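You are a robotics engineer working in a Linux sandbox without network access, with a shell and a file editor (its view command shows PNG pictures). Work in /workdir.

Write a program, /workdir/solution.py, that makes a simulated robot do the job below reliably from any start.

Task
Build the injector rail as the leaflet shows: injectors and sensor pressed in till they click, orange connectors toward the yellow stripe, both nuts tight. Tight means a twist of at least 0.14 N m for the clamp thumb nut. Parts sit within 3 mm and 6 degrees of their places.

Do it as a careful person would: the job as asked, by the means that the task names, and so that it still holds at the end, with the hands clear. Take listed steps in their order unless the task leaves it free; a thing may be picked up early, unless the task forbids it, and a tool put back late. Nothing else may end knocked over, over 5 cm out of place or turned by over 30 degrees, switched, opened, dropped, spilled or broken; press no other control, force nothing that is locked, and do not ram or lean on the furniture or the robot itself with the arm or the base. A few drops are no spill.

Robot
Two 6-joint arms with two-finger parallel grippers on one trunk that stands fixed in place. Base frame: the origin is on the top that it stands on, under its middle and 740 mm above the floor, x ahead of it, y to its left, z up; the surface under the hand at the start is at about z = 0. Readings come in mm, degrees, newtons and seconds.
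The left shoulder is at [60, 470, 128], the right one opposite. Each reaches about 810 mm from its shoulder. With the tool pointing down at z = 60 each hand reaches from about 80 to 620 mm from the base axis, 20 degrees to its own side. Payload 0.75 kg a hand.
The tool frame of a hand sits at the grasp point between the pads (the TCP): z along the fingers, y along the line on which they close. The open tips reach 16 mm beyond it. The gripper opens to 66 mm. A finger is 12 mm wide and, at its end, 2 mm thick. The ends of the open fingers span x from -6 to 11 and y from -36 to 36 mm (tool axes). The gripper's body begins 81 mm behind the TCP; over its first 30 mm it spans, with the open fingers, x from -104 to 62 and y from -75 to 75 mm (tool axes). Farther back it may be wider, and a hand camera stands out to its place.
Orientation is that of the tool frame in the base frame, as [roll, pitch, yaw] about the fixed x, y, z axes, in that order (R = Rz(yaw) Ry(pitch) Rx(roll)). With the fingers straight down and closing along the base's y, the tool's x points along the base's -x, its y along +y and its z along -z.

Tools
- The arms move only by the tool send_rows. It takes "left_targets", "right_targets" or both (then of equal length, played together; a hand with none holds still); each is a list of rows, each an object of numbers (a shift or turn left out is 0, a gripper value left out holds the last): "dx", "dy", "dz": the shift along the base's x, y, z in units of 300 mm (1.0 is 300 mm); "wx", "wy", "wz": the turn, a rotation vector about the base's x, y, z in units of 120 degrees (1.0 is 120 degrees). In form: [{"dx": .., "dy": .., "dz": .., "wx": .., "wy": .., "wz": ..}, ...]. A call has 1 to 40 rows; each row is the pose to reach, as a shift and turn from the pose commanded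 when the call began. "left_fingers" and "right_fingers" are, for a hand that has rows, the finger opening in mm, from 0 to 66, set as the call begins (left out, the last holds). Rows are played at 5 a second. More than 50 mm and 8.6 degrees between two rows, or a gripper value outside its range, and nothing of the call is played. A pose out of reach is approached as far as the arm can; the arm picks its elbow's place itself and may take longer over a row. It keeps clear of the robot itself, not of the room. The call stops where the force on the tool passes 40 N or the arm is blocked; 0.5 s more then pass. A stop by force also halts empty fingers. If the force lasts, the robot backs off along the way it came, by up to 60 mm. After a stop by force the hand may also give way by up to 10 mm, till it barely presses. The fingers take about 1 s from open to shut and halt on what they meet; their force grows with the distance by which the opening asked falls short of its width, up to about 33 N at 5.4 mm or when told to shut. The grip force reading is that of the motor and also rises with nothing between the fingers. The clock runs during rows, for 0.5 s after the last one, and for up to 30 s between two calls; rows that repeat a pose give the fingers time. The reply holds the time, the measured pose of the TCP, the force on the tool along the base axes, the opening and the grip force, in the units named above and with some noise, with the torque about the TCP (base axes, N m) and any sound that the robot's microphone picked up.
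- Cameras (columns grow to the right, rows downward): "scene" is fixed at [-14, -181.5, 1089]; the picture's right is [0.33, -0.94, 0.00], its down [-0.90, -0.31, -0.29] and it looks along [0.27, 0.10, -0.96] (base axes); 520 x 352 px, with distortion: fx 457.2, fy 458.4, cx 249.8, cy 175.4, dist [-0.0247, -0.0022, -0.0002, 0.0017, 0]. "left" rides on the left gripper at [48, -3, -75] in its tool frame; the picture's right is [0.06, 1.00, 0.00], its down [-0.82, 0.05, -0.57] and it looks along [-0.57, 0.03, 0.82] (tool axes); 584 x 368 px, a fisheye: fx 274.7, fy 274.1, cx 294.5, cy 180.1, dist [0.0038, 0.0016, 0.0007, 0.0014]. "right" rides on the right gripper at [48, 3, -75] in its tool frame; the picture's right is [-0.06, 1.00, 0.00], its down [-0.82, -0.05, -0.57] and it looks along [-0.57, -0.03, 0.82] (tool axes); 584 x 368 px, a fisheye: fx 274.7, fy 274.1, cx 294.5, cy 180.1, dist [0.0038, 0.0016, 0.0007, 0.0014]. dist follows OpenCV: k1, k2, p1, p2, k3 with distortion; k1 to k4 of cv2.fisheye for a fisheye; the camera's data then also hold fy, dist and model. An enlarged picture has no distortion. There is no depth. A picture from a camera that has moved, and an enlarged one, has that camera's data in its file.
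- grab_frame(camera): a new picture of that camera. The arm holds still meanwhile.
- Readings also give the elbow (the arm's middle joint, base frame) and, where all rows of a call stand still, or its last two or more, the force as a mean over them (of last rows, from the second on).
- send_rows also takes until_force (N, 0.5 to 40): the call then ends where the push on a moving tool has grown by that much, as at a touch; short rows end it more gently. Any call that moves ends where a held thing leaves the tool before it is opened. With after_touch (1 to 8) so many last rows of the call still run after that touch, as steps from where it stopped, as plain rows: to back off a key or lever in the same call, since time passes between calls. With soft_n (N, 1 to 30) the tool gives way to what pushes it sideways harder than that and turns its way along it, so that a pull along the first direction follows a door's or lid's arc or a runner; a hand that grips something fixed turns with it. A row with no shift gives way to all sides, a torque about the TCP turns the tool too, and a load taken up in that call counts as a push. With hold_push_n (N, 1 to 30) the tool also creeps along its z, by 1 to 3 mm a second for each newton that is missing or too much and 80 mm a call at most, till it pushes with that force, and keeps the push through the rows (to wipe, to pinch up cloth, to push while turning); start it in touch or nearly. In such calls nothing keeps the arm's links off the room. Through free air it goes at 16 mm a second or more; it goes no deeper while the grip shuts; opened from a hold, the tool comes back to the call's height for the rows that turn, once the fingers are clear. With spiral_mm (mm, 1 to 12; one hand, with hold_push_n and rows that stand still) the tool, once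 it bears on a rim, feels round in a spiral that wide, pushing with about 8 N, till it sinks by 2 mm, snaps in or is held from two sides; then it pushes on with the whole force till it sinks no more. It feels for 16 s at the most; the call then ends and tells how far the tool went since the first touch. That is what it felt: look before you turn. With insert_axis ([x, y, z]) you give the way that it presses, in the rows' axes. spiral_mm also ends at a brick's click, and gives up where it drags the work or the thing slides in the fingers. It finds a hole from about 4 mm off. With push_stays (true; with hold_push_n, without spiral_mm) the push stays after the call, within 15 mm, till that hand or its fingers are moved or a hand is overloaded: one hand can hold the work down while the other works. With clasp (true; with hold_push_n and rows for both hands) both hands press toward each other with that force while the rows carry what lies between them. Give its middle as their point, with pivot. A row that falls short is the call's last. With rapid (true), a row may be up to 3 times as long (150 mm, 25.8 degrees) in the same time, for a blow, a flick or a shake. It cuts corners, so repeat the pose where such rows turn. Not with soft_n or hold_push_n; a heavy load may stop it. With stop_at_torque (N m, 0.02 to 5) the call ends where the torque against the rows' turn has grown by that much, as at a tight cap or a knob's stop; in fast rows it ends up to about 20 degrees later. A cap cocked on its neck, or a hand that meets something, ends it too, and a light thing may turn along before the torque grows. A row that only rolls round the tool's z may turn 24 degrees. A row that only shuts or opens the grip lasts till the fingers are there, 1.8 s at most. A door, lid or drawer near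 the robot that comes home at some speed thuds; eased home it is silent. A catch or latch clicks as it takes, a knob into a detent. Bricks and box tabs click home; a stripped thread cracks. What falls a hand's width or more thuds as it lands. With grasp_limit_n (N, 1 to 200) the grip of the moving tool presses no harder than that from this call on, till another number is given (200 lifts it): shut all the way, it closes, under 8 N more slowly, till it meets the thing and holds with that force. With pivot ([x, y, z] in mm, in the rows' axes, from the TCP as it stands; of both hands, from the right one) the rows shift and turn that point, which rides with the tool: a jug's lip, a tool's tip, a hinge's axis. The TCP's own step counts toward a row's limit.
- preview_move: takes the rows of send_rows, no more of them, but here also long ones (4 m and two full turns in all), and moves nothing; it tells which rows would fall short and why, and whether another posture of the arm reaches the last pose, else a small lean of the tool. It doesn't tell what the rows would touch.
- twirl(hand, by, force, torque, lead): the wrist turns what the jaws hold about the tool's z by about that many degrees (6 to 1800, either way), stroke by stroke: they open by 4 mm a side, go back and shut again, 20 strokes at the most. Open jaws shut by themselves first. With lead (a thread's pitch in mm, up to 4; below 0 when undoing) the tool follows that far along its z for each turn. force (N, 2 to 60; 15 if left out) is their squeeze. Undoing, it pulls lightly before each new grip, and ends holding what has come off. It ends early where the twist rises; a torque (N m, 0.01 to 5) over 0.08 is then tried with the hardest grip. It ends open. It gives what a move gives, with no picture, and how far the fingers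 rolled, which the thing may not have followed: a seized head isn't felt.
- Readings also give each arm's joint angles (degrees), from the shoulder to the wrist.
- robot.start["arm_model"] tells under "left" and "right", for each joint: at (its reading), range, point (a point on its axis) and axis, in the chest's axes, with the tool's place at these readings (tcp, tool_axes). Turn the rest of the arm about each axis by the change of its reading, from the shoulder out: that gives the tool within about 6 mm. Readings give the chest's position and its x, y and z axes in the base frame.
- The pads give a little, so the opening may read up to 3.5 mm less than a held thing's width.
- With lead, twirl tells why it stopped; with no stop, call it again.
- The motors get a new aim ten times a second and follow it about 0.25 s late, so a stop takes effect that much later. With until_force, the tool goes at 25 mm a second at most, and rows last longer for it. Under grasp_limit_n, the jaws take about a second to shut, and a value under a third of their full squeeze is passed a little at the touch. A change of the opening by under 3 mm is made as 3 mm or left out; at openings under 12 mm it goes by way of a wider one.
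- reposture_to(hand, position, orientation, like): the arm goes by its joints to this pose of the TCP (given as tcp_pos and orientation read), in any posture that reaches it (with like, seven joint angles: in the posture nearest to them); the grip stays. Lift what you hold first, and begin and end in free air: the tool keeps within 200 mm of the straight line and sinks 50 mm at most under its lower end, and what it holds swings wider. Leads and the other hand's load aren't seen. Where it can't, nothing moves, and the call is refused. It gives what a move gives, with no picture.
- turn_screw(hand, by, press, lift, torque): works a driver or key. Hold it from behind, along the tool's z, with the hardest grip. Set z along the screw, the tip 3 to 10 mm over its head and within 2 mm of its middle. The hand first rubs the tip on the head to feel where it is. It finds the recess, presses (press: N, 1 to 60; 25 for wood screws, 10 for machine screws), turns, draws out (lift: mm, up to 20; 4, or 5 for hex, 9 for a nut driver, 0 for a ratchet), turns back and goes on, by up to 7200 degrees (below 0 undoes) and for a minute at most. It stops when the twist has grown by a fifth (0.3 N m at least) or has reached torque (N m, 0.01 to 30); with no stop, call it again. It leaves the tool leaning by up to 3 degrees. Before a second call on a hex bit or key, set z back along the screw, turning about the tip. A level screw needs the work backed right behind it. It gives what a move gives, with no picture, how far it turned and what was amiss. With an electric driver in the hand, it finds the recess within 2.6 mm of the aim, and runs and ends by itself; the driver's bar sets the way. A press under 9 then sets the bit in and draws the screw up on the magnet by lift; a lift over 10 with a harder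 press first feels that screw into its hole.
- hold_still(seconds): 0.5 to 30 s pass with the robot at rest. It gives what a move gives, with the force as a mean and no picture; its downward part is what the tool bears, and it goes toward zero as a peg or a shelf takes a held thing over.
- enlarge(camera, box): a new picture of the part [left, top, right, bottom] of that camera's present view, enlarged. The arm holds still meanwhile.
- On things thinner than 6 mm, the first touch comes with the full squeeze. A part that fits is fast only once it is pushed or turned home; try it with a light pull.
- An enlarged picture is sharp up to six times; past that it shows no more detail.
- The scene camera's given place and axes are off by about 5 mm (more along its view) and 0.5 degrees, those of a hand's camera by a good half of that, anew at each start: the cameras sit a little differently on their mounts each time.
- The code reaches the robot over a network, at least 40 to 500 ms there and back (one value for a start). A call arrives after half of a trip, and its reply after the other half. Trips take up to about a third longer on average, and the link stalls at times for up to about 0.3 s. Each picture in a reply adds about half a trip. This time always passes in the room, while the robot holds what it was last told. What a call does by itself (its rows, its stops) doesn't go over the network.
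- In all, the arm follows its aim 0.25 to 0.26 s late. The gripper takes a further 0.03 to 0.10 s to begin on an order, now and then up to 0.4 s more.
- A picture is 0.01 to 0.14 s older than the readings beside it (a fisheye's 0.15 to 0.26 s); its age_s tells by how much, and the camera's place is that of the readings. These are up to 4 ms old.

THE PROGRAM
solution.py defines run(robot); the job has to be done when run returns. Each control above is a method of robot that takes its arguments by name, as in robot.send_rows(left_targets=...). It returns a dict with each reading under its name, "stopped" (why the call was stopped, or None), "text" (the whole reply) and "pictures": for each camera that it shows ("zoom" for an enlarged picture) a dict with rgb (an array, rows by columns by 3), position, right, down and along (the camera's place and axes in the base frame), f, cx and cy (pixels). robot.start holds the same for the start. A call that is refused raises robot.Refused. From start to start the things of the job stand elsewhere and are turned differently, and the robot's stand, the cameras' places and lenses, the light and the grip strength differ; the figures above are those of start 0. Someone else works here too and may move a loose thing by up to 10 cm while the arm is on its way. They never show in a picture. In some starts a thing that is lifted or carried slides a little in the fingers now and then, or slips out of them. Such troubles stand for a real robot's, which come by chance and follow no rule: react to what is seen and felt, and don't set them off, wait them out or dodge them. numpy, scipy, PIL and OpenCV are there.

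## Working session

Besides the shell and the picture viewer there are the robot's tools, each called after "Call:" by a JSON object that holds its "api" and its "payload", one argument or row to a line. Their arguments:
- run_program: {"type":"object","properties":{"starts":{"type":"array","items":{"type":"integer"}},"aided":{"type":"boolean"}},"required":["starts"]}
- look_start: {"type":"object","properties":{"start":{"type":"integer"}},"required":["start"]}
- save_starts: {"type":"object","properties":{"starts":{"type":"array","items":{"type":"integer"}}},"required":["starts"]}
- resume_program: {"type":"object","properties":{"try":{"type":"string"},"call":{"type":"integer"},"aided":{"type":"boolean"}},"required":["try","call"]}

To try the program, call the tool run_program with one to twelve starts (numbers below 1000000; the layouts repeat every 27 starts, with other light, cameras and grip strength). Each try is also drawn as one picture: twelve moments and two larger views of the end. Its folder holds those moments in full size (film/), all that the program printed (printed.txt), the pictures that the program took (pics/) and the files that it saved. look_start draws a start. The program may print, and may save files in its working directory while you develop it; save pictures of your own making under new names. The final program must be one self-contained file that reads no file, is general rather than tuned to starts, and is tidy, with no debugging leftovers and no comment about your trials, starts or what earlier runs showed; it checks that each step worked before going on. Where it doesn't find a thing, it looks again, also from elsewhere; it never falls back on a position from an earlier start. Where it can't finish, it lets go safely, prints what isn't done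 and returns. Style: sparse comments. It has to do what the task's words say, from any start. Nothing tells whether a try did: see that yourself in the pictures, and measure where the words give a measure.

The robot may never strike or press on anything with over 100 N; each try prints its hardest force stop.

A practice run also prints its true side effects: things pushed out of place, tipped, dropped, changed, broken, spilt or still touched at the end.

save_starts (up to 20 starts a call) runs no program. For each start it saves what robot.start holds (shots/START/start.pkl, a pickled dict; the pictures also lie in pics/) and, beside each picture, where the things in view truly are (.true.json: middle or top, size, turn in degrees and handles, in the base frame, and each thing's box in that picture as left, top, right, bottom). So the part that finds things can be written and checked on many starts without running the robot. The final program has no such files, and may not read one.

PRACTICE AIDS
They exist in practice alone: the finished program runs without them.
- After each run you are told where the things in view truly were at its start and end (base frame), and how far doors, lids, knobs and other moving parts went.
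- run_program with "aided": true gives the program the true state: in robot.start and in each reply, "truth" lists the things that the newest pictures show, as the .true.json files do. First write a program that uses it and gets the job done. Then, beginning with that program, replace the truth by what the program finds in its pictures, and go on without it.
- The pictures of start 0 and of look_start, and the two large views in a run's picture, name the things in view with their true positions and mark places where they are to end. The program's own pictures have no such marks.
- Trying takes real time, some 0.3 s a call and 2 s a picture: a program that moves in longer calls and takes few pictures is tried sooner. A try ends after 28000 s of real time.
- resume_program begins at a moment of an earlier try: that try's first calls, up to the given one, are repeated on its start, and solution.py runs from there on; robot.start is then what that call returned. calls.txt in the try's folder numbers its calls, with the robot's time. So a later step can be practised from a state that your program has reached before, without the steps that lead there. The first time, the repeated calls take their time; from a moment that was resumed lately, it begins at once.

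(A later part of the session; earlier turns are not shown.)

```bash
cd /workdir; ls; wc -l src/* dev/*.py; cat src/a_geom.py src/b_vision.py
```

```text
__pycache__
dev
pics
runs
shots
solution.py
src
start0
view
  138 src/a_geom.py
  133 src/b_vision.py
  184 src/c_arm.py
   65 src/d_room.py
   46 src/e_calib.py
   87 src/f_move.py
   67 src/g_plan.py
   28 dev/devkit.py
   83 dev/ex.py
   50 dev/kin.py
   13 dev/lay.py
   27 dev/m1.py
   10 dev/raw.py
    9 dev/sh.py
   43 dev/shape.py
   12 dev/sheet.py
   14 dev/show.py
   15 dev/t1.py
   14 dev/t10.py
   35 dev/t11.py
   16 dev/t2.py
   23 dev/t3.py
   34 dev/t4.py
   24 dev/t5.py
   20 dev/t6.py
   25 dev/t7.py
   34 dev/t8.py
   15 dev/t9.py
  142 dev/vis.py
  106 dev/x0.py
   12 dev/x1.py
   32 dev/x2.py
   19 dev/x3.py
 1575 total
"""Builds the injector rail: seals, injectors, sensor, clamp bar and thumb nuts."""
import itertools

import cv2
import numpy as np
from numpy.linalg import inv, norm
from scipy.spatial import ConvexHull

# ---------------------------------------------------------------- geometry (mm, degrees)

X, Y, Z = np.eye(3)


def turn(vector):
    return cv2.Rodrigues(np.radians(np.asarray(vector, float)))[0]


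def angles(R):
    return np.degrees(cv2.Rodrigues(np.ascontiguousarray(R[:3, :3]))[0].ravel())


def pose(R=None, p=None):
    T = np.eye(4)
    if R is not None:
        T[:3, :3] = R
    if p is not None:
        T[:3, 3] = p
    return T


def shift(x, y, z):
    return pose(None, (x, y, z))


def spin(vector):
    return pose(turn(vector))


def apply(T, points):
    return np.asarray(points) @ T[:3, :3].T + T[:3, 3]


def unit(v):
    return v / (norm(v) + 1e-12)


def wrap(a):
    return (a + 180) % 360 - 180


def heading(v):
    return np.degrees(np.arctan2(v[1], v[0]))


def between(a, b):
    return np.degrees(np.arccos(np.clip(unit(a) @ unit(b), -1, 1)))


def swing(a, b):
    """The least turn that takes direction a to direction b."""
    return turn(unit(np.cross(a, b)) * between(a, b))


def nudge(T, x, centre=(0, 0, 0)):
    """T shifted by x[:3] and turned by x[3:] about its own point centre."""
    R, c = turn(x[3:]), apply(T, centre)
    return pose(R, c - R @ c + x[:3]) @ T


def difference(A, B, centre=(0, 0, 0)):
    return np.r_[apply(A, centre) - apply(B, centre), angles(A[:3, :3] @ B[:3, :3].T)]


def spread_along(R, sigmas):
    """The covariance of a pose whose shifts and turns along the axes R have these spreads."""
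    A = np.kron(np.eye(2), R[:3, :3]) * sigmas
    return A @ A.T


def downward(yaw=0, pitch=0, roll=0):
    return turn(Z * yaw) @ np.diag([-1., 1, -1]) @ turn(Y * pitch) @ turn(X * roll)


def ring(r, z, x=0, y=0, n=40):
    a = np.arange(n) * 2 * np.pi / n
    return np.c_[x + r * np.cos(a), y + r * np.sin(a), np.full(n, z)]


class Solid:
    """A convex piece; with a colour, its outline is looked for in pictures."""

    def __init__(self, points, colour=None):
        self.points, self.colour = np.array(points, float), colour
        self.planes = np.unique(ConvexHull(self.points).equations.round(5), axis=0)


class Hole:
    def __init__(self, r, z, colour, x=0):
        self.points, self.colour, self.planes = ring(r, z, x), colour, None


def lathe(profile, colour=None, x=0):
    return Solid(np.vstack([ring(r, z, x) for r, z in profile]), colour)


def rod(r, z0, z1, colour=None, x=0):
    return lathe([(r, z0), (r, z1)], colour, x)


def box(xs, ys, zs, colour=None):
    return Solid(list(itertools.product(xs, ys, zs)), colour)


# ---------------------------------------------------------------- the parts, each in its own frame

PORTS, STUDS, SENSOR_PORT = (-60, -20, 20, 60), (-94, 94), 128
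RAIL_TOP, SHOULDER, STUD_TOP = 34, 74, 90
SHAPES = {
    'rail': [box((-108, 146), (-16.85, 16.85), (4, RAIL_TOP), 'red'), box((-80, 80), (-36, -24), (3.9, 4.1), 'yellow'),
             box((-125, 163), (-40, 40), (0, 3.8)), box((-138, -108), (-9, 9), (10, 28)), Hole(5, RAIL_TOP, 'lit', SENSOR_PORT)]
            + [Hole(9.2, RAIL_TOP, 'lit', x) for x in PORTS]
            + [rod(r, z0, z1, None, x) for x in STUDS for r, z0, z1 in ((6.3, RAIL_TOP, SHOULDER), (3, SHOULDER, STUD_TOP))],
    'seal': [lathe([(8.2, 0), (9, .8), (9, 10.2), (8.2, 11)], 'green'), Hole(5.35, 10.1, 'lit green')],
    'injector': [rod(5, 0, 26), lathe([(9.5, 25.8), (11.05, 27.4), (11.05, 30)], 'black'), rod(11, 30, 36.8),
                 lathe([(11.05, 36.8), (11.05, 58.9), (9.5, 60.5)], 'black'), lathe([(4.5, 60.5), (4.5, 77.3), (3.8, 78)], 'brass'),
                 box((-6.5, 6.5), (10, 25.1), (41.3, 54.2), 'orange')],
    'sensor': [lathe([(3.9, 0), (4.9, 1), (4.9, 14.2)], 'brass'), lathe([(9.8, 14.2), (10.35, 14.8), (10.35, 18.4), (9.8, 19)], 'brass'),
               lathe([(8.4, 19), (10.35, 21), (10.35, 35.9), (8.1, 38.2)], 'blue'), lathe([(5.9, 38.2), (5.9, 45.5), (5.4, 46)], 'black')],
    'bar': [box((-106, 106), (-11, 11), (0, 8), 'steel')] + [Hole(5.4, 8, 'lit', x) for x in PORTS] + [Hole(3.5, 8, 'lit', x) for x in STUDS],
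    'nut': [lathe([(10.5, 4.7), (11, 5.2), (11, 15.5), (10.5, 16)], 'brass'), rod(8, 0, 4.7), Hole(3.3, 16, 'lit')],
}


def fingers(opening, tips_only=False):
    levels = [(16, (-1.65, 8.3), (0, 1.85)), (-20, (-16.4, 16.9), (4.6, 13.8))] + [(-48, (-28, 27), (6, 24))] * (not tips_only)
    return [Solid([(x, s * (opening / 2 + y), z) for z, xs, ys in levels for x in xs for y in ys], 'black') for s in (-1, 1)]


# ---------------------------------------------------------------- pictures


class Picture:
    def __init__(self, data):
        self.data, self.rgb, self.f = data, data['rgb'], data['f']
        self.given = pose(np.array([data['right'], data['down'], data['along']]).T, data['position'])
        self.pose = self.given
        self.maps = {}

    def project(self, points):
        """Pixels of points in the camera's frame."""
        c, d = np.atleast_2d(points), self.data
        r = np.hypot(c[:, 0], c[:, 1]) + 1e-9
        if d.get('model') == 'fisheye':
            t = np.arctan2(r, c[:, 2])
            gain = t * np.polyval(np.r_[d['dist'][::-1], 1], t * t) / r
        else:
            gain = 1 / np.maximum(c[:, 2], 1e-3)
            if 'dist' in d:
                gain = gain * np.polyval([d['dist'][1], d['dist'][0], 1], np.minimum(r * gain, 1) ** 2)
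        return c[:, :2] * gain[:, None] * [self.f, d.get('fy', self.f)] + [d['cx'], d['cy']]

    def feature(self, colour):
        """A map that is higher on that colour than on what surrounds it."""
        if colour not in self.maps:
            image = cv2.GaussianBlur(self.rgb.astype('f4'), (0, 0), .8) + 12
            R, G, B = (image / 100).transpose(2, 0, 1)
            r, g, b = np.log(image).transpose(2, 0, 1)
            self.maps[colour] = {'red': R - G, 'lit': r, 'lit green': g, 'green': 1.5 * (g - r), 'orange': 1.5 * (R - G), 'blue': b - r,
                                 'brass': 2 * (G - B), 'yellow': G - B, 'black': -(r + g + b) / 3, 'steel': 3 * (b - r)}[colour]
        return self.maps[colour]

    def edges(self, pixels, normals, colours, blur):
        """How sharply each colour falls off outward at pixels (points x trials x 2), from -1 to 1."""
        out = np.zeros(pixels.shape[:2], 'f4')
        for colour in set(colours):
            key, rows = (colour, round(blur, 1)), colours == colour
            if key not in self.maps:
                soft = cv2.GaussianBlur(self.feature(colour), (0, 0), blur)
                self.maps[key] = np.dstack([cv2.Sobel(soft, -1, 1, 0), cv2.Sobel(soft, -1, 0, 1)]) * np.float32(-.31 * np.hypot(blur, 1.2))
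            slope = cv2.remap(self.maps[key], pixels[rows].astype('f4'), None, cv2.INTER_LINEAR)
            out[rows] = (slope * normals[rows, None]).sum(2)
        return out / (np.abs(out) + .15)


def hidden(points, eye, solids, margin):
    out = np.zeros(len(points), bool)
    for s in solids:
        if s.planes is not None:
            a = points @ s.planes[:, :3].T + s.planes[:, 3] - margin
            b = (eye - points) @ s.planes[:, :3].T
            t = -a / np.where(np.abs(b) < 1e-9, 1e-9, b)
            out |= np.where(b < 0, t, 0).max(1).clip(0) < np.where(b >= 0, t, 1).min(1)
    return out


def outline(shape, T, picture, screens=()):
    """The visible outline of a shape at T in the camera's frame: points, pixels, outward normals, colours."""
    P, D, C = [np.zeros((0, 3))], [np.zeros((0, 3))], []
    for s in shape:
        c = apply(T, s.points)
        if s.colour is None or c[:, 2].max() < 20:
            continue
        hull = cv2.convexHull((1000 * c[:, :2] / c[:, 2:].clip(5)).astype('f4'), returnPoints=False)[:, 0]
        a, b = s.points[hull], s.points[np.roll(hull, -1)]
        length = norm(b - a, axis=1)
        end = np.cumsum(length)
        n = int(np.clip(end[-1] * picture.f / norm(c, axis=1).min() / 6, 16, 300))
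        at = (np.arange(n) + .5) * end[-1] / n
        k = np.searchsorted(end, at)
        along = (b - a)[k] / length[k, None]
        P.append(b[k] - along * (end[k] - at)[:, None])
        D.append(-along if s.planes is None else along)
        C += [s.colour] * n
    P, D, C = np.vstack(P), np.vstack(D), np.array(C, str)
    c = apply(T, P)
    u = picture.project(c)
    t = picture.project(apply(T, P + .05 * D)) - u
    N = np.c_[t[:, 1], -t[:, 0]] / (norm(t, axis=1)[:, None] + 1e-12)
    keep = (c[:, 2] > 10) & (u > 4).all(1) & (u < np.array(picture.rgb.shape[1::-1]) - 5).all(1)
    keep[keep] = ~hidden((P + Z * np.char.startswith(C, 'lit')[:, None])[keep], inv(T)[:3, 3], shape, -.15)
    for solids, S in screens:
        keep[keep] = ~hidden(apply(inv(S), c[keep]), inv(S)[:3, 3], solids, .4)
    return P[keep], u[keep], N[keep], C[keep]


class Fit:
    """Fits a shape's outline to a picture, from a guess with the given spread (mm, degrees; base axes).

    T is the pose in the base frame, score the share of the outline found, info how well the picture fixes the pose.
    """

    def __init__(self, shape, guess, picture, screens=(), reach=6., spread=(5, 5, 5, 3, 3, 3), centre=None):
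        self.T, self.score, self.count = guess, 0., 0
        eye = inv(picture.pose)
        screens = [(solids, eye @ S) for solids, S in screens]
        P, u, N, C = outline(shape, eye @ guess, picture, screens)
        if len(P) < 12:
            return
        self.centre = centre = P.mean(0) if centre is None else np.asarray(centre, float)
        scale = picture.f / norm(apply(eye @ guess, centre))
        prior = np.diag(1 / np.array(spread, float) ** 2) if np.ndim(spread) == 1 else inv(spread)
        T = guess
        if reach * scale > 5:
            step = max(1.2, reach * scale / 25)
            g = np.arange(-reach * scale, reach * scale + .1, step)
            grid = np.stack(np.meshgrid(g, g), -1).reshape(-1, 2)
            score = picture.edges(u[:, None] + grid, N, C, max(step, .5 * scale)).clip(0).mean(0)
            best = grid[(score * (1 - .15 * (grid ** 2).sum(1) / (reach * scale) ** 2)).argmax()]
            c = apply(guess, centre)
            J = (picture.project(apply(eye, c + np.eye(3))) - picture.project(apply(eye, c))).T
            T = shift(*np.linalg.solve(100 * J.T @ J + prior[:3, :3], 100 * J.T @ best)) @ guess
        for span in np.maximum(np.array([2.5, 2, 1.3, .8, .5, .4]).clip(0, reach) * scale, [4, 4, 3, 3, 2.5, 2]):
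            P, u, N, C = outline(shape, eye @ T, picture, screens)
            if len(P) < 12:
                return
            t = np.linspace(-span, span, 41)
            S = picture.edges(u[:, None] + t[:, None] * N[:, None], N, C, max(.7, span / 8))
            S[:, 1:-1] *= (S[:, 1:-1] >= S[:, :-2]) & (S[:, 1:-1] > S[:, 2:])
            S = S[:, 1:-1] * (1 - .4 * (t[1:-1] / span) ** 2)
            d, sure = t[1:-1][S.argmax(1)], (2 * S.max(1) - .3).clip(0, 1)
            J = np.stack([((picture.project(apply(eye @ nudge(T, .01 * e, centre), P)) - u) * N).sum(1) * 100 for e in np.eye(6)], 1)
            pull, x = prior @ difference(T, guess, centre), np.zeros(6)
            for tolerance in span / np.array([1, 2, 3, 4]):
                H = J.T * sure / (1 + ((d - J @ x) / tolerance) ** 2) ** 2 / max(2, span / 2) ** 2
                x = np.linalg.solve(H @ J + prior, H @ d - pull)
            T = nudge(T, x, centre)
        found = (sure > .2) & (np.abs(d - J @ x) < max(1.2, .25 * scale))
        self.T, self.score, self.count, self.info = T, found.mean(), found.sum(), H @ J
        self.by_colour = {colour: found[C == colour].mean() for colour in set(C)}
```

```bash
cd /workdir; cat src/c_arm.py src/d_room.py src/e_calib.py
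```

```text
# ---------------------------------------------------------------- the arms

UPPER_ARM, FOREARM, HAND, CRANK = 305.94, 300., 199.8, 11.31
LOWEST, HIGHEST = np.array([-165, -95, 30, -165, 12, -170]), np.array([165, 66, 172, 165, 123, 170])
# A soft joint's command less its angle, as it turns down and up: by friction alone, and per 100 mm of lever under gravity.
LAG = np.array([[-.16, -.35, -.63, -.14, -.24, -.18], [.14, .38, .05, .14, .16, .1]])
SAG = np.array([[0, -.52, 0, -.46, -.18, 0], [0, -.15, 0, -.46, -.26, 0]])
MOUNTS = {'left': pose(turn((-28.1, -26.47, 83.65)), (47.9, -2.9, -75.9)), 'right': pose(turn((-26.84, -28.52, 90.23)), (47.8, 2.9, -76.3))}


class Trouble(Exception):
    """A step did not work out."""


def skeleton(q):
    """Elbow, wrist and tool pose, from the shoulder."""
    R = turn(Z * q[0])
    elbow = (R @ turn(Y * (q[1] + CRANK)))[:, 2] * UPPER_ARM
    R = R @ turn(Y * (q[1] + q[2]))
    wrist = elbow + R[:, 2] * FOREARM
    R = R @ turn(Z * q[3]) @ turn(Y * q[4]) @ turn(Z * q[5])
    return elbow, wrist, pose(R, wrist + R[:, 2] * HAND)


def joints(T):
    """The joint angles for one tool pose, or for a stack of them."""
    x, y, z = np.moveaxis(T[..., :3, 3] - T[..., :3, 2] * HAND, -1, 0)
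    waist = np.arctan2(y, x)
    bend = np.arccos(np.clip((x * x + y * y + z * z - UPPER_ARM ** 2 - FOREARM ** 2) / (2 * UPPER_ARM * FOREARM), -1, 1))
    lean = np.arctan2(np.hypot(x, y), z) - np.arctan2(FOREARM * np.sin(bend), UPPER_ARM + FOREARM * np.cos(bend))
    a, b, c = np.moveaxis(T[..., :3, :3], (-2, -1), (0, 1))
    a, b = np.cos(waist) * a + np.sin(waist) * b, np.cos(waist) * b - np.sin(waist) * a
    a, c = np.cos(lean + bend) * a - np.sin(lean + bend) * c, np.sin(lean + bend) * a + np.cos(lean + bend) * c
    q = np.stack([waist, lean, bend, np.arctan2(b[2], a[2]), np.arccos(np.clip(c[2], -1, 1)), np.arctan2(c[1], -c[0])], -1)
    return np.degrees(q) + (0, -CRANK, CRANK, 0, 0, 0)


def levers(q):
    elbow, wrist, T = skeleton(q)
    forearm, side = unit(wrist - elbow), turn(Z * q[0])[:, 1]
    hand = np.cross(Z, T[:3, 2])
    return np.array([0, np.cross(Z, .2 * elbow + .8 * wrist + 50 * T[:3, 2]) @ side / 100, 0, hand @ forearm, hand @ unit(np.cross(forearm, T[:3, 2])), 0])


class Arm:
    """Poses are true ones: the readings, put right by error (joint offsets, base shift, camera mount)."""

    def __init__(self, robot, side):
        self.robot, self.side, self.sign = robot, side, 1 if side == 'left' else -1
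        self.base = shift(60, 470 * self.sign, 128)
        self.error = np.zeros(15)
        self.lens = Picture(robot.start['pictures'][side])
        self.note(robot.start)
        self.aim, self.lag = self.q, LAG.copy()
        self.held, self.hold, self.parked = None, None, False

    def note(self, reply):
        r, p, y = reply[self.side + '_orientation']
        self.q = joints(inv(self.base) @ pose(turn(Z * y) @ turn(Y * p) @ turn(X * r), reply[self.side + '_tcp_pos']))
        self.opening, self.force = reply[self.side + '_opening'], np.array(reply[self.side + '_force'])
        self.reply = reply

    def tool_at(self, q, error=None):
        e = self.error if error is None else error
        return shift(*e[6:9]) @ self.base @ skeleton(q + e[:6])[2]

    def mount(self, error=None):
        e = self.error if error is None else error
        return MOUNTS[self.side] @ pose(turn(e[12:]), e[9:12])

    @property
    def tool(self):
        return self.tool_at(self.q)

    def solve(self, T):
        return wrap(joints(shift(*-self.error[6:9] - self.base[:3, 3]) @ T) - self.error[:6])

    def reaches(self, T, spare=0):
        q = self.solve(T)
        return bool((q > LOWEST + spare).all() and (q < HIGHEST - spare).all())

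    def play(self, path, opening=None, **options):
        """Commands joint postures as rows; false if the call was stopped."""
        for first in range(0, len(path), 40):
            start, rows = skeleton(self.aim)[2], []
            for q in path[first:first + 40]:
                d = difference(skeleton(q)[2], start) / np.repeat((300, 120), 3)
                rows.append(dict(zip(('dx', 'dy', 'dz', 'wx', 'wy', 'wz'), d.tolist())))
            if opening is not None:
                options[self.side + '_fingers'] = float(opening)
            self.note(self.robot.send_rows(**{self.side + '_targets': rows}, **options))
            self.aim = q
            if self.reply['stopped']:
                self.aim = self.q
                return False
        return True

    def steps(self, a, b, pace=40.):
        """Postures from a to b, evenly by the joints, none more than pace mm from the last."""
        n = 1
        while True:
            path = [a + (b - a) * k / n for k in range(n + 1)]
            poses = [skeleton(q)[2] for q in path]
            moves = np.array([difference(B, A) for A, B in zip(poses, poses[1:])])
            over = max(norm(moves[:, :3], axis=1).max() / pace, norm(moves[:, 3:], axis=1).max() / 7.5)
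            if over <= 1:
                return path[1:]
            n = int(n * over) + 1

    def lead(self, q, way):
        """The command that brings the joints to q, each turning its way (-1, 1) or resting within its friction (0)."""
        low, high = self.lag + SAG * levers(q)
        return q + (low + high) / 2 + way * (high - low) / 2

    def drive(self, goals, pace=40., rest=2, free=True, **options):
        """Goes through these postures and comes to rest in the last; in free air it learns the joints' lag."""
        path, last, aim = [], self.q, self.aim
        for q in goals:
            if q is not last:
                change = q - last
            ahead = self.lead(q, np.sign(change) * (np.abs(change) > .02))
            path += self.steps(aim, ahead, pace)
            last, aim = q, ahead
        if not self.play(path + [aim] * rest + [self.lead(last, 0)] * (rest > 0), **options):
            return False
        if rest and free:
            self.lag += .15 * (last - self.q).clip(-.5, .5) * np.array([change < -.3, change > .3])
        return True

    def line(self, T, pace=12., **options):
        start = self.tool
        d = difference(T, start)
        n = int(max(norm(d[:3]) / pace, norm(d[3:]) / 6)) + 1
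        return self.drive([self.solve(nudge(start, d * k / n)) for k in range(1, n + 1)], **options)

    def settle(self, T, point=(0, 0, 0), across=.6, along=1.2, tilt=1., tries=7):
        """Brings the tool's point to its place in T, with as few joints as will do."""
        weight, boost = 1 / np.array([across, across, along, tilt, tilt, tilt]), np.zeros(6)
        for left in range(tries, -1, -1):
            d = weight * difference(T, self.tool, point)
            good = max(norm(d[:2]), abs(d[2]), norm(d[3:])) < 1
            if good or not left:
                return good
            J = (weight * np.array([difference(self.tool_at(self.q + e), self.tool, point) for e in np.eye(6)])).T
            choices = []
            for moving in itertools.product((0, 1), repeat=6):
                change = np.linalg.lstsq(J * moving, d, rcond=None)[0] * moving
                choices.append((norm(d - J @ change) ** 2 + .006 * ((J * moving) ** 2).sum(), change))
            change = min(choices[1:], key=lambda c: c[0])[1]
            goal = self.q + change
            boost *= boost * change >= 0
            if not self.drive([goal + boost * (change != 0)], free=False):
                return False
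            boost += .5 * (goal - self.q).clip(-.6, .6) * (change != 0)

    def resync(self):
        """Makes the commanded pose a known one; in free air only."""
        self.note(self.robot.reposture_to(hand=self.side, position=self.reply[self.side + '_tcp_pos'], orientation=self.reply[self.side + '_orientation'],
                                          like=self.reply[self.side + '_joint angles']))
        self.aim = self.q

    def grip(self, opening, force=200, rows=2):
        self.play([self.aim] * rows, opening, grasp_limit_n=force)

    def look(self, point=None, size=150):
        """A picture from the hand: the whole view, or size mm round a point."""
        if point is None:
            picture = Picture(self.robot.grab_frame(camera=self.side)['pictures'][self.side])
        else:
            c = apply(inv(self.tool @ self.mount()), point)
            height, width = self.lens.rgb.shape[:2]
            half = np.clip(self.lens.f * np.arctan2(size / 2, norm(c)), 45, height / 2 - 1)
            u = self.lens.project(c)[0].clip(half, (width - half - 1, height - half - 1))
            picture = Picture(self.robot.enlarge(camera=self.side, box=np.r_[u - half, u + half].tolist())['pictures']['zoom'])
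        self.q = picture.q = joints(inv(self.base) @ picture.given @ inv(MOUNTS[self.side]))
        picture.pose = self.tool @ self.mount()
        return picture

    def view(self, point, distance, R):
        """The tool pose with axes R whose camera looks at a point from that far."""
        camera = pose(R) @ self.mount()
        return pose(R, point - camera[:3, 2] * distance - camera[:3, 3])


# ---------------------------------------------------------------- what stands in the way

SHAPES['long block'] = [box((-100, 100), (-35, 35), (0, 32), 'wood')]
SHAPES['square block'] = [box((-30, 30), (-30, 30), (0, 20), 'wood')]
SHAPES['leaflet'] = [Solid([(x, y, z) for x in (-210, 210) for y, z in ((0, 0), (134, 265), (193, 0))])]
SHAPES['pole'] = [rod(48, 0, 50), Solid(np.vstack([ring(32, 40), ring(60, 700, -150)]))]
SHAPES['foot'] = [rod(108, 0, 22), rod(62, 0, 170)]


def lattice(xs, ys, zs, gap):
    axes = [np.linspace(a, b, int(abs(b - a) / gap) + 2) for a, b in (xs, ys, zs)]
    P = np.array(list(itertools.product(*axes)))
    return P[((P == P.min(0)) | (P == P.max(0))).any(1)]


def cloud(shape, gap=5):
    """Points on the edges and faces of a shape."""
    out = []
    for s in shape:
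        if s.planes is not None and len(s.points) == 8:
            out.append(lattice(*zip(s.points.min(0), s.points.max(0)), gap))
        elif s.planes is not None:
            low, high = s.points[:40:4], s.points[-40::4]
            out += [s.points[::4]] + [low + (high - low) * t for t in np.linspace(0, 1, int((high - low)[0, 2] / gap) + 2)]
    return np.vstack(out)


HAND_BODY = np.vstack([lattice((-30, 30), (-76, 76), (-112, -74), 12), lattice((30, 63), (-10, 10), (-95, -66), 10),
                       lattice((-105, -40), (-23, 23), (-140, -80), 14), lattice((-35, 35), (-35, 35), (-230, -112), 20)])
FINGER = np.array([(np.interp(-z, (-16, 20, 48, 74), np.array((-1.7, -16.4, -28, -22)) * (1 - a) + np.array((8.3, 16.9, 27, 22)) * a),
                    np.interp(-z, (-16, 20, 48, 74), np.array((0, 4, 6, 6)) * (1 - b) + np.array((2, 14, 24, 25)) * b), z)
                   for z in np.arange(16, -75, -4.5) for a in np.linspace(0, 1, 3 if z > 0 else 7) for b in (0, 1)])


def hand_points(opening):
    one = FINGER + Y * opening / 2
    return np.vstack([one, one * (1, -1, 1), HAND_BODY])


class Thing:
    def __init__(self, kind, T):
        self.kind, self.T, self.shape = kind, T, SHAPES[kind]
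        corners = np.vstack([s.points for s in self.shape])
        self.centre = (corners.min(0) + corners.max(0)) / 2
        self.radius = norm(corners - self.centre, axis=1).max()
        self.cloud, self.seat = cloud(self.shape), None

    @property
    def middle(self):
        return apply(self.T, self.centre)

    def distance(self, points, limit=30.):
        points = points[norm(points - self.middle, axis=1) < self.radius + limit]
        if len(points):
            points = apply(inv(self.T), points)
            for s in self.shape:
                if s.planes is not None:
                    limit = min(limit, (points @ s.planes[:, :3].T + s.planes[:, 3]).max(1).min())
        return limit


def clearance(points, things, limit=30.):
    return min([limit] + [t.distance(points, limit) for t in things])


# ---------------------------------------------------------------- calibration


class Calibration:
    """A Kalman filter over both arms' errors and the rail's place (x, y, z, turn)."""

    def __init__(self, arms, rail):
        self.arms, self.rail = arms, rail
        spread = [1.2, .6, .6, 3, 2.5, 3, 2, 2, 1.5, 2.5, 2.5, 3.5, .3, .3, .3]
        self.x, self.P = np.zeros(34), np.diag(np.r_[spread, spread, 1, 1, 1, 1]) ** 2
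        self.place_rail(rail.T)

    def place_rail(self, T, spread=(12, 12, .3, 2)):
        self.x[30:] = T[0, 3], T[1, 3], 0, heading(T[:3, 0])
        self.P[30:], self.P[:, 30:] = 0, 0
        self.P[30:, 30:] = np.diag(spread) ** 2
        self.publish()

    def publish(self):
        self.arms[0].error, self.arms[1].error = self.x[:15], self.x[15:30]
        self.rail.T = pose(turn(Z * self.x[33]), self.x[30:33])

    def linearised(self, arm, picture, T, centre, own_fingers=False):
        """How far T, as seen in the picture, is from what the state foretells, and how that changes with the state."""
        seen, first = inv(picture.pose) @ T, 15 * self.arms.index(arm)

        def miss(x):
            tool = arm.tool_at(picture.q, x[first:first + 15])
            foretold = tool if own_fingers else pose(turn(Z * x[33]), x[30:33])
            return difference(tool @ arm.mount(x[first:first + 15]) @ seen, foretold, centre)

        now = miss(self.x)
        return now, np.array([(miss(self.x + .01 * e) - now) * 100 for e in np.eye(34)]).T

    def update(self, arm, picture, fit, own_fingers=False):
        miss, J = self.linearised(arm, picture, fit.T, fit.centre, own_fingers)
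        noise = 4 * inv(fit.info + 1e-4 * np.eye(6)) + np.diag([.25, .25, .3, .12, .12, .12]) ** 2
        S = J @ self.P @ J.T + noise
        if miss @ inv(S) @ miss > 60:
            return False
        K = self.P @ J.T @ inv(S)
        self.x, self.P = self.x - K @ miss, self.P - K @ J @ self.P
        self.publish()
        return True
```

```bash
cd /workdir; cat src/f_move.py src/g_plan.py dev/devkit.py dev/build.sh
```

```text
# ---------------------------------------------------------------- moving about


class Mover:
    """Keeps the arms clear of the things."""

    def __init__(self, robot):
        self.robot = robot
        self.arms = [Arm(robot, 'left'), Arm(robot, 'right')]
        self.things = [Thing('pole', np.eye(4))] + [Thing('foot', shift(60, y, 0)) for y in (470, -470)]

    def of(self, *kinds):
        return [t for t in self.things if t.kind in kinds]

    def others(self, *but):
        return [t for t in self.things if t not in but]

    def room(self, arm, q, floor=30., enough=25.):
        """The least gap between the arm, with what it holds, and the things or a floor."""
        elbow, wrist, _ = skeleton(q + arm.error[:6])
        tool = arm.tool_at(q)
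        points = hand_points(arm.opening)
        if arm.held:
            points = np.vstack([points, apply(arm.hold, arm.held.cloud)])
        points = apply(tool, points)
        things = self.others(arm.held)
        gap = min(clearance(points, things, enough), points[:, 2].min() - floor + enough)
        forearm = apply(arm.base, np.linspace(elbow, wrist, 12))
        return min(gap, clearance(forearm, [t for t in things if t.kind != 'foot'], enough + 40) - 40)

    def raised(self, arm, q, height):
        """Postures that lift the tool to a height, drawing it in where the arm is too short."""
        out, T = [q], arm.tool_at(q)
        while T[2, 3] < height - 1:
            T = shift(0, 0, min(15, height - T[2, 3])) @ T
            for _ in range(12):
                if arm.reaches(T):
                    break
                inward = unit((arm.base[:3, 3] - T[:3, 3]) * (1, 1, 0))
                if arm.solve(T)[2] < LOWEST[2]:
                    T = shift(*3 * inward) @ T
                else:
                    T = nudge(T, np.r_[0, 0, 0, np.cross(Z, inward) * (1.5 if arm.solve(T)[4] > HIGHEST[4] else -1.5)])
            if not arm.reaches(T) or np.abs(arm.solve(T) - out[-1]).max() > 25:
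                break
            out.append(arm.solve(T))
        return out

    def free(self, arm, a, b, gap):
        return all(self.room(arm, q) >= gap for q in [a] + arm.steps(a, b, 20)[::-1])

    def route(self, arm, goal):
        """The legs of a way to a posture: up, across and down."""
        low = min(arm.tool[2, 3], arm.tool_at(goal)[2, 3])
        chance = np.random.default_rng(0)
        for gap, detours in ((24, 0), (14, 0), (14, 25), (5, 25)):
            for height in low + np.array([0, 25, 50, 85, 130, 190]):
                up, down = self.raised(arm, arm.q, height), self.raised(arm, goal, height)[::-1]
                if min(self.room(arm, up[-1]), self.room(arm, down[0])) < gap:
                    continue
                if min(self.room(arm, q, 0) - min(3, self.room(arm, ends, 0) - 1) for leg, ends in ((up, arm.q), (down, goal)) for q in leg) < 0:
                    continue
                if self.free(arm, up[-1], down[0], gap):
                    return up[1:], down[:1], down[1:]
                for _ in range(detours):
                    via = ((up[-1] + down[0]) / 2 + chance.normal(0, (15, 25, 25, 15, 20, 50)) - (0, 20, 0, 0, 0, 0)).clip(LOWEST, HIGHEST)
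                    if self.free(arm, via, up[-1], gap) and self.free(arm, via, down[0], gap):
                        return up[1:], [via, down[0]], down[1:]
        raise Trouble('no clear way for the %s arm' % arm.side)

    def go(self, arm, T):
        if not arm.reaches(T, -1):
            raise Trouble('out of reach')
        for other in self.arms:
            if other is not arm and not other.parked:
                self.park(other)
        self.follow(arm, arm.solve(T))
        arm.parked = False

    def park(self, arm):
        self.follow(arm, arm.solve(pose(downward(), (270, 470 * arm.sign, 260))))
        arm.parked = True

    def follow(self, arm, goal):
        goals = [q for leg in self.route(arm, goal) for q in leg + leg[-1:]]
        if not arm.drive(goals):
            raise Trouble('the %s arm met something: %s' % (arm.side, arm.reply['stopped']))
# ---------------------------------------------------------------- choosing grasps

PAD = 3.3  # the middle of the fingertips along the tool's x
# For each part: height of the grasp on its axis, how far the fingertips go past it, the opening to come with, squeeze.
GRIPS = {'seal': (8, 3, 29, 1.5), 'injector': (71.5, 4.5, 27, 20), 'sensor': (30, 4.5, 32, 20), 'bar': (4, 1, 33, 15), 'nut': (10, 5, 33, 10)}


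def upright(T):
    return T[2, 2] > .8


def grasp_pose(kind, azimuth, lean):
    """The tool's pose in the part's frame."""
    height, depth, _, _ = GRIPS[kind]
    pad = 0 if kind == 'nut' else PAD
    if kind in ('seal', 'bar'):
        depth -= 5 * abs(np.sin(np.radians(lean)))
    return pose(downward(azimuth, lean), Z * height) @ shift(-pad, 0, depth - 16)


def grasps(kind, T):
    """Grasps of a part that rests at T, each with how awkward it is."""
    if kind == 'bar':
        return [(grasp_pose(kind, azimuth, lean), abs(lean) / 15) for azimuth in (0, 180) for lean in (0, -12, 12, -24, 24)]
    if upright(T):
        return [(grasp_pose(kind, azimuth, lean), abs(lean) / 8) for azimuth in range(0, 360, 15) for lean in (0, -12, 12, -24, 24)]
    up = heading(T[2, :2])
    return [(grasp_pose(kind, up + side + roll, lean * sign), abs(roll) / 12 + (lean - 45) / 20)
            for side, sign in ((0, 1), (180, -1)) for roll in (0, -15, 15, -30, 30) for lean in (45, 52, 60, 70, 90)]


class Planner(Mover):
    def strain(self, arm, poses):
        """How near the arm is to its limits at these poses and just over them; infinite out of reach."""
        q = np.array([arm.solve(poses), arm.solve(shift(0, 0, 25) @ poses)])
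        spare = np.minimum(q - LOWEST, HIGHEST - q).min(0)
        cost = (1 - spare / (10, 10, 14, 20, 12, 10)).clip(0) @ (2, 2, 2, 2, 2, 3) + (35 - q[0, ..., 4]).clip(0) / 8
        return np.where(spare.min(-1) < 0, np.inf, cost)

    def crowding(self, T, opening, *but):
        """How near the open hand is to other things, at T and on its way there."""
        points = apply(T, hand_points(opening))
        if points[:, 2].min() < 1 or apply(T, HAND_BODY)[:, 2].min() < 9:
            return np.inf
        gap = clearance(np.vstack([points, points[::2] + 12 * Z, points[1::2] + 25 * Z]), self.others(*but), 10)
        return np.inf if gap < 1.5 else (10 - gap) / 3

    def carry(self, thing, T, targets, arms=None, limit=np.inf):
        """The best way to take a thing from T to one of the target poses: (cost, arm, grasp, target), or None."""
        opening, targets, best, options = GRIPS[thing.kind][2], np.array(targets), None, []
        for G, cost in grasps(thing.kind, T):
            for arm in arms or self.arms:
                total = cost + self.strain(arm, T @ G) + self.strain(arm, targets @ G)
                options += [(total[k], cost, arm, G, k) for k in np.flatnonzero(total < limit)]
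        at_pick, tried = {}, 0
        for total, _, arm, G, k in sorted(options, key=lambda o: o[0]):
            if total >= limit or (best and tried > 60):
                break
            if id(G) not in at_pick:
                at_pick[id(G)] = self.crowding(T @ G, opening, thing)
            total += at_pick[id(G)]
            if total < limit:
                total += self.crowding(targets[k] @ G, opening - 3, thing)
                tried += 1
            if total < limit:
                limit, best = total, (total, arm, G, targets[k])
        return best
# ---- development aids
import pickle as _pk, os as _os, time as _time
np.set_printoptions(precision=2, suppress=True, linewidth=200)
_F = open('out.txt', 'w', buffering=1); _N = [0]; _os.makedirs('dbg', exist_ok=True)
def log(*a): print(*a, file=_F)
def dump(tag, picture, items=(), screens=()):
    im = np.ascontiguousarray(picture.rgb[:, :, ::-1]); eye = inv(picture.pose)
    for (shape, T), col in zip(items, [(0, 255, 255), (255, 255, 0), (255, 0, 255), (0, 255, 0)] * 9):
        for x, y in outline(shape, eye @ T, picture, [(s, eye @ S) for s, S in screens])[1]:
            cv2.circle(im, (int(x * 16), int(y * 16)), 10, col, -1, cv2.LINE_AA, 4)
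    _N[0] += 1; name = f'dbg/{_N[0]:03d}_{tag.replace(" ", "_")}'
    cv2.imwrite(name + '.jpg', im, [1, 92])
    _pk.dump(dict(data=picture.data, pose=picture.pose, items=[T for _, T in items], screens=screens and [S for _, S in screens]), open(name + '.pkl', 'wb'))
    return _N[0]
def truth_things(truth):
    out = []
    for t in truth:
        c, yaw, n = np.array(t['centre']), t['yaw'], t['name']; flat = pose(turn(Z * yaw), c * [1, 1, 0])
        if n == 'injector rail body': out.append(Thing('rail', flat @ shift(-12.5, 0, 0)))
        elif n == 'injector seal': out.append(Thing('seal', flat))
        elif n == 'clamp bar': out.append(Thing('bar', flat))
        elif n == 'clamp thumb nut': out.append(Thing('nut', flat))
        elif n == 'injector block': out.append(Thing('long block', flat))
        elif n == 'sensor block': out.append(Thing('square block', flat))
        elif n == 'leaflet': out.append(Thing('leaflet', flat @ shift(0, -96.5, 0)))
        elif n == 'gas injector': out.append(Thing('injector', flat @ shift(0, 0, 11) @ spin(-Z * 90) @ spin(Y * 90) @ spin(-Z * 10) @ shift(0, -7, -39)))
        elif n == 'pressure sensor': out.append(Thing('sensor', flat @ shift(0, 0, 10.4) @ spin(Y * 90) @ shift(0, 0, -23)))
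    return out
#!/bin/bash
# build.sh EXPERIMENT : sources + aids + experiment -> solution.py
cd /workdir; cat src/[a-z]_*.py dev/devkit.py $1 > solution.py; python3 -m py_compile solution.py
```

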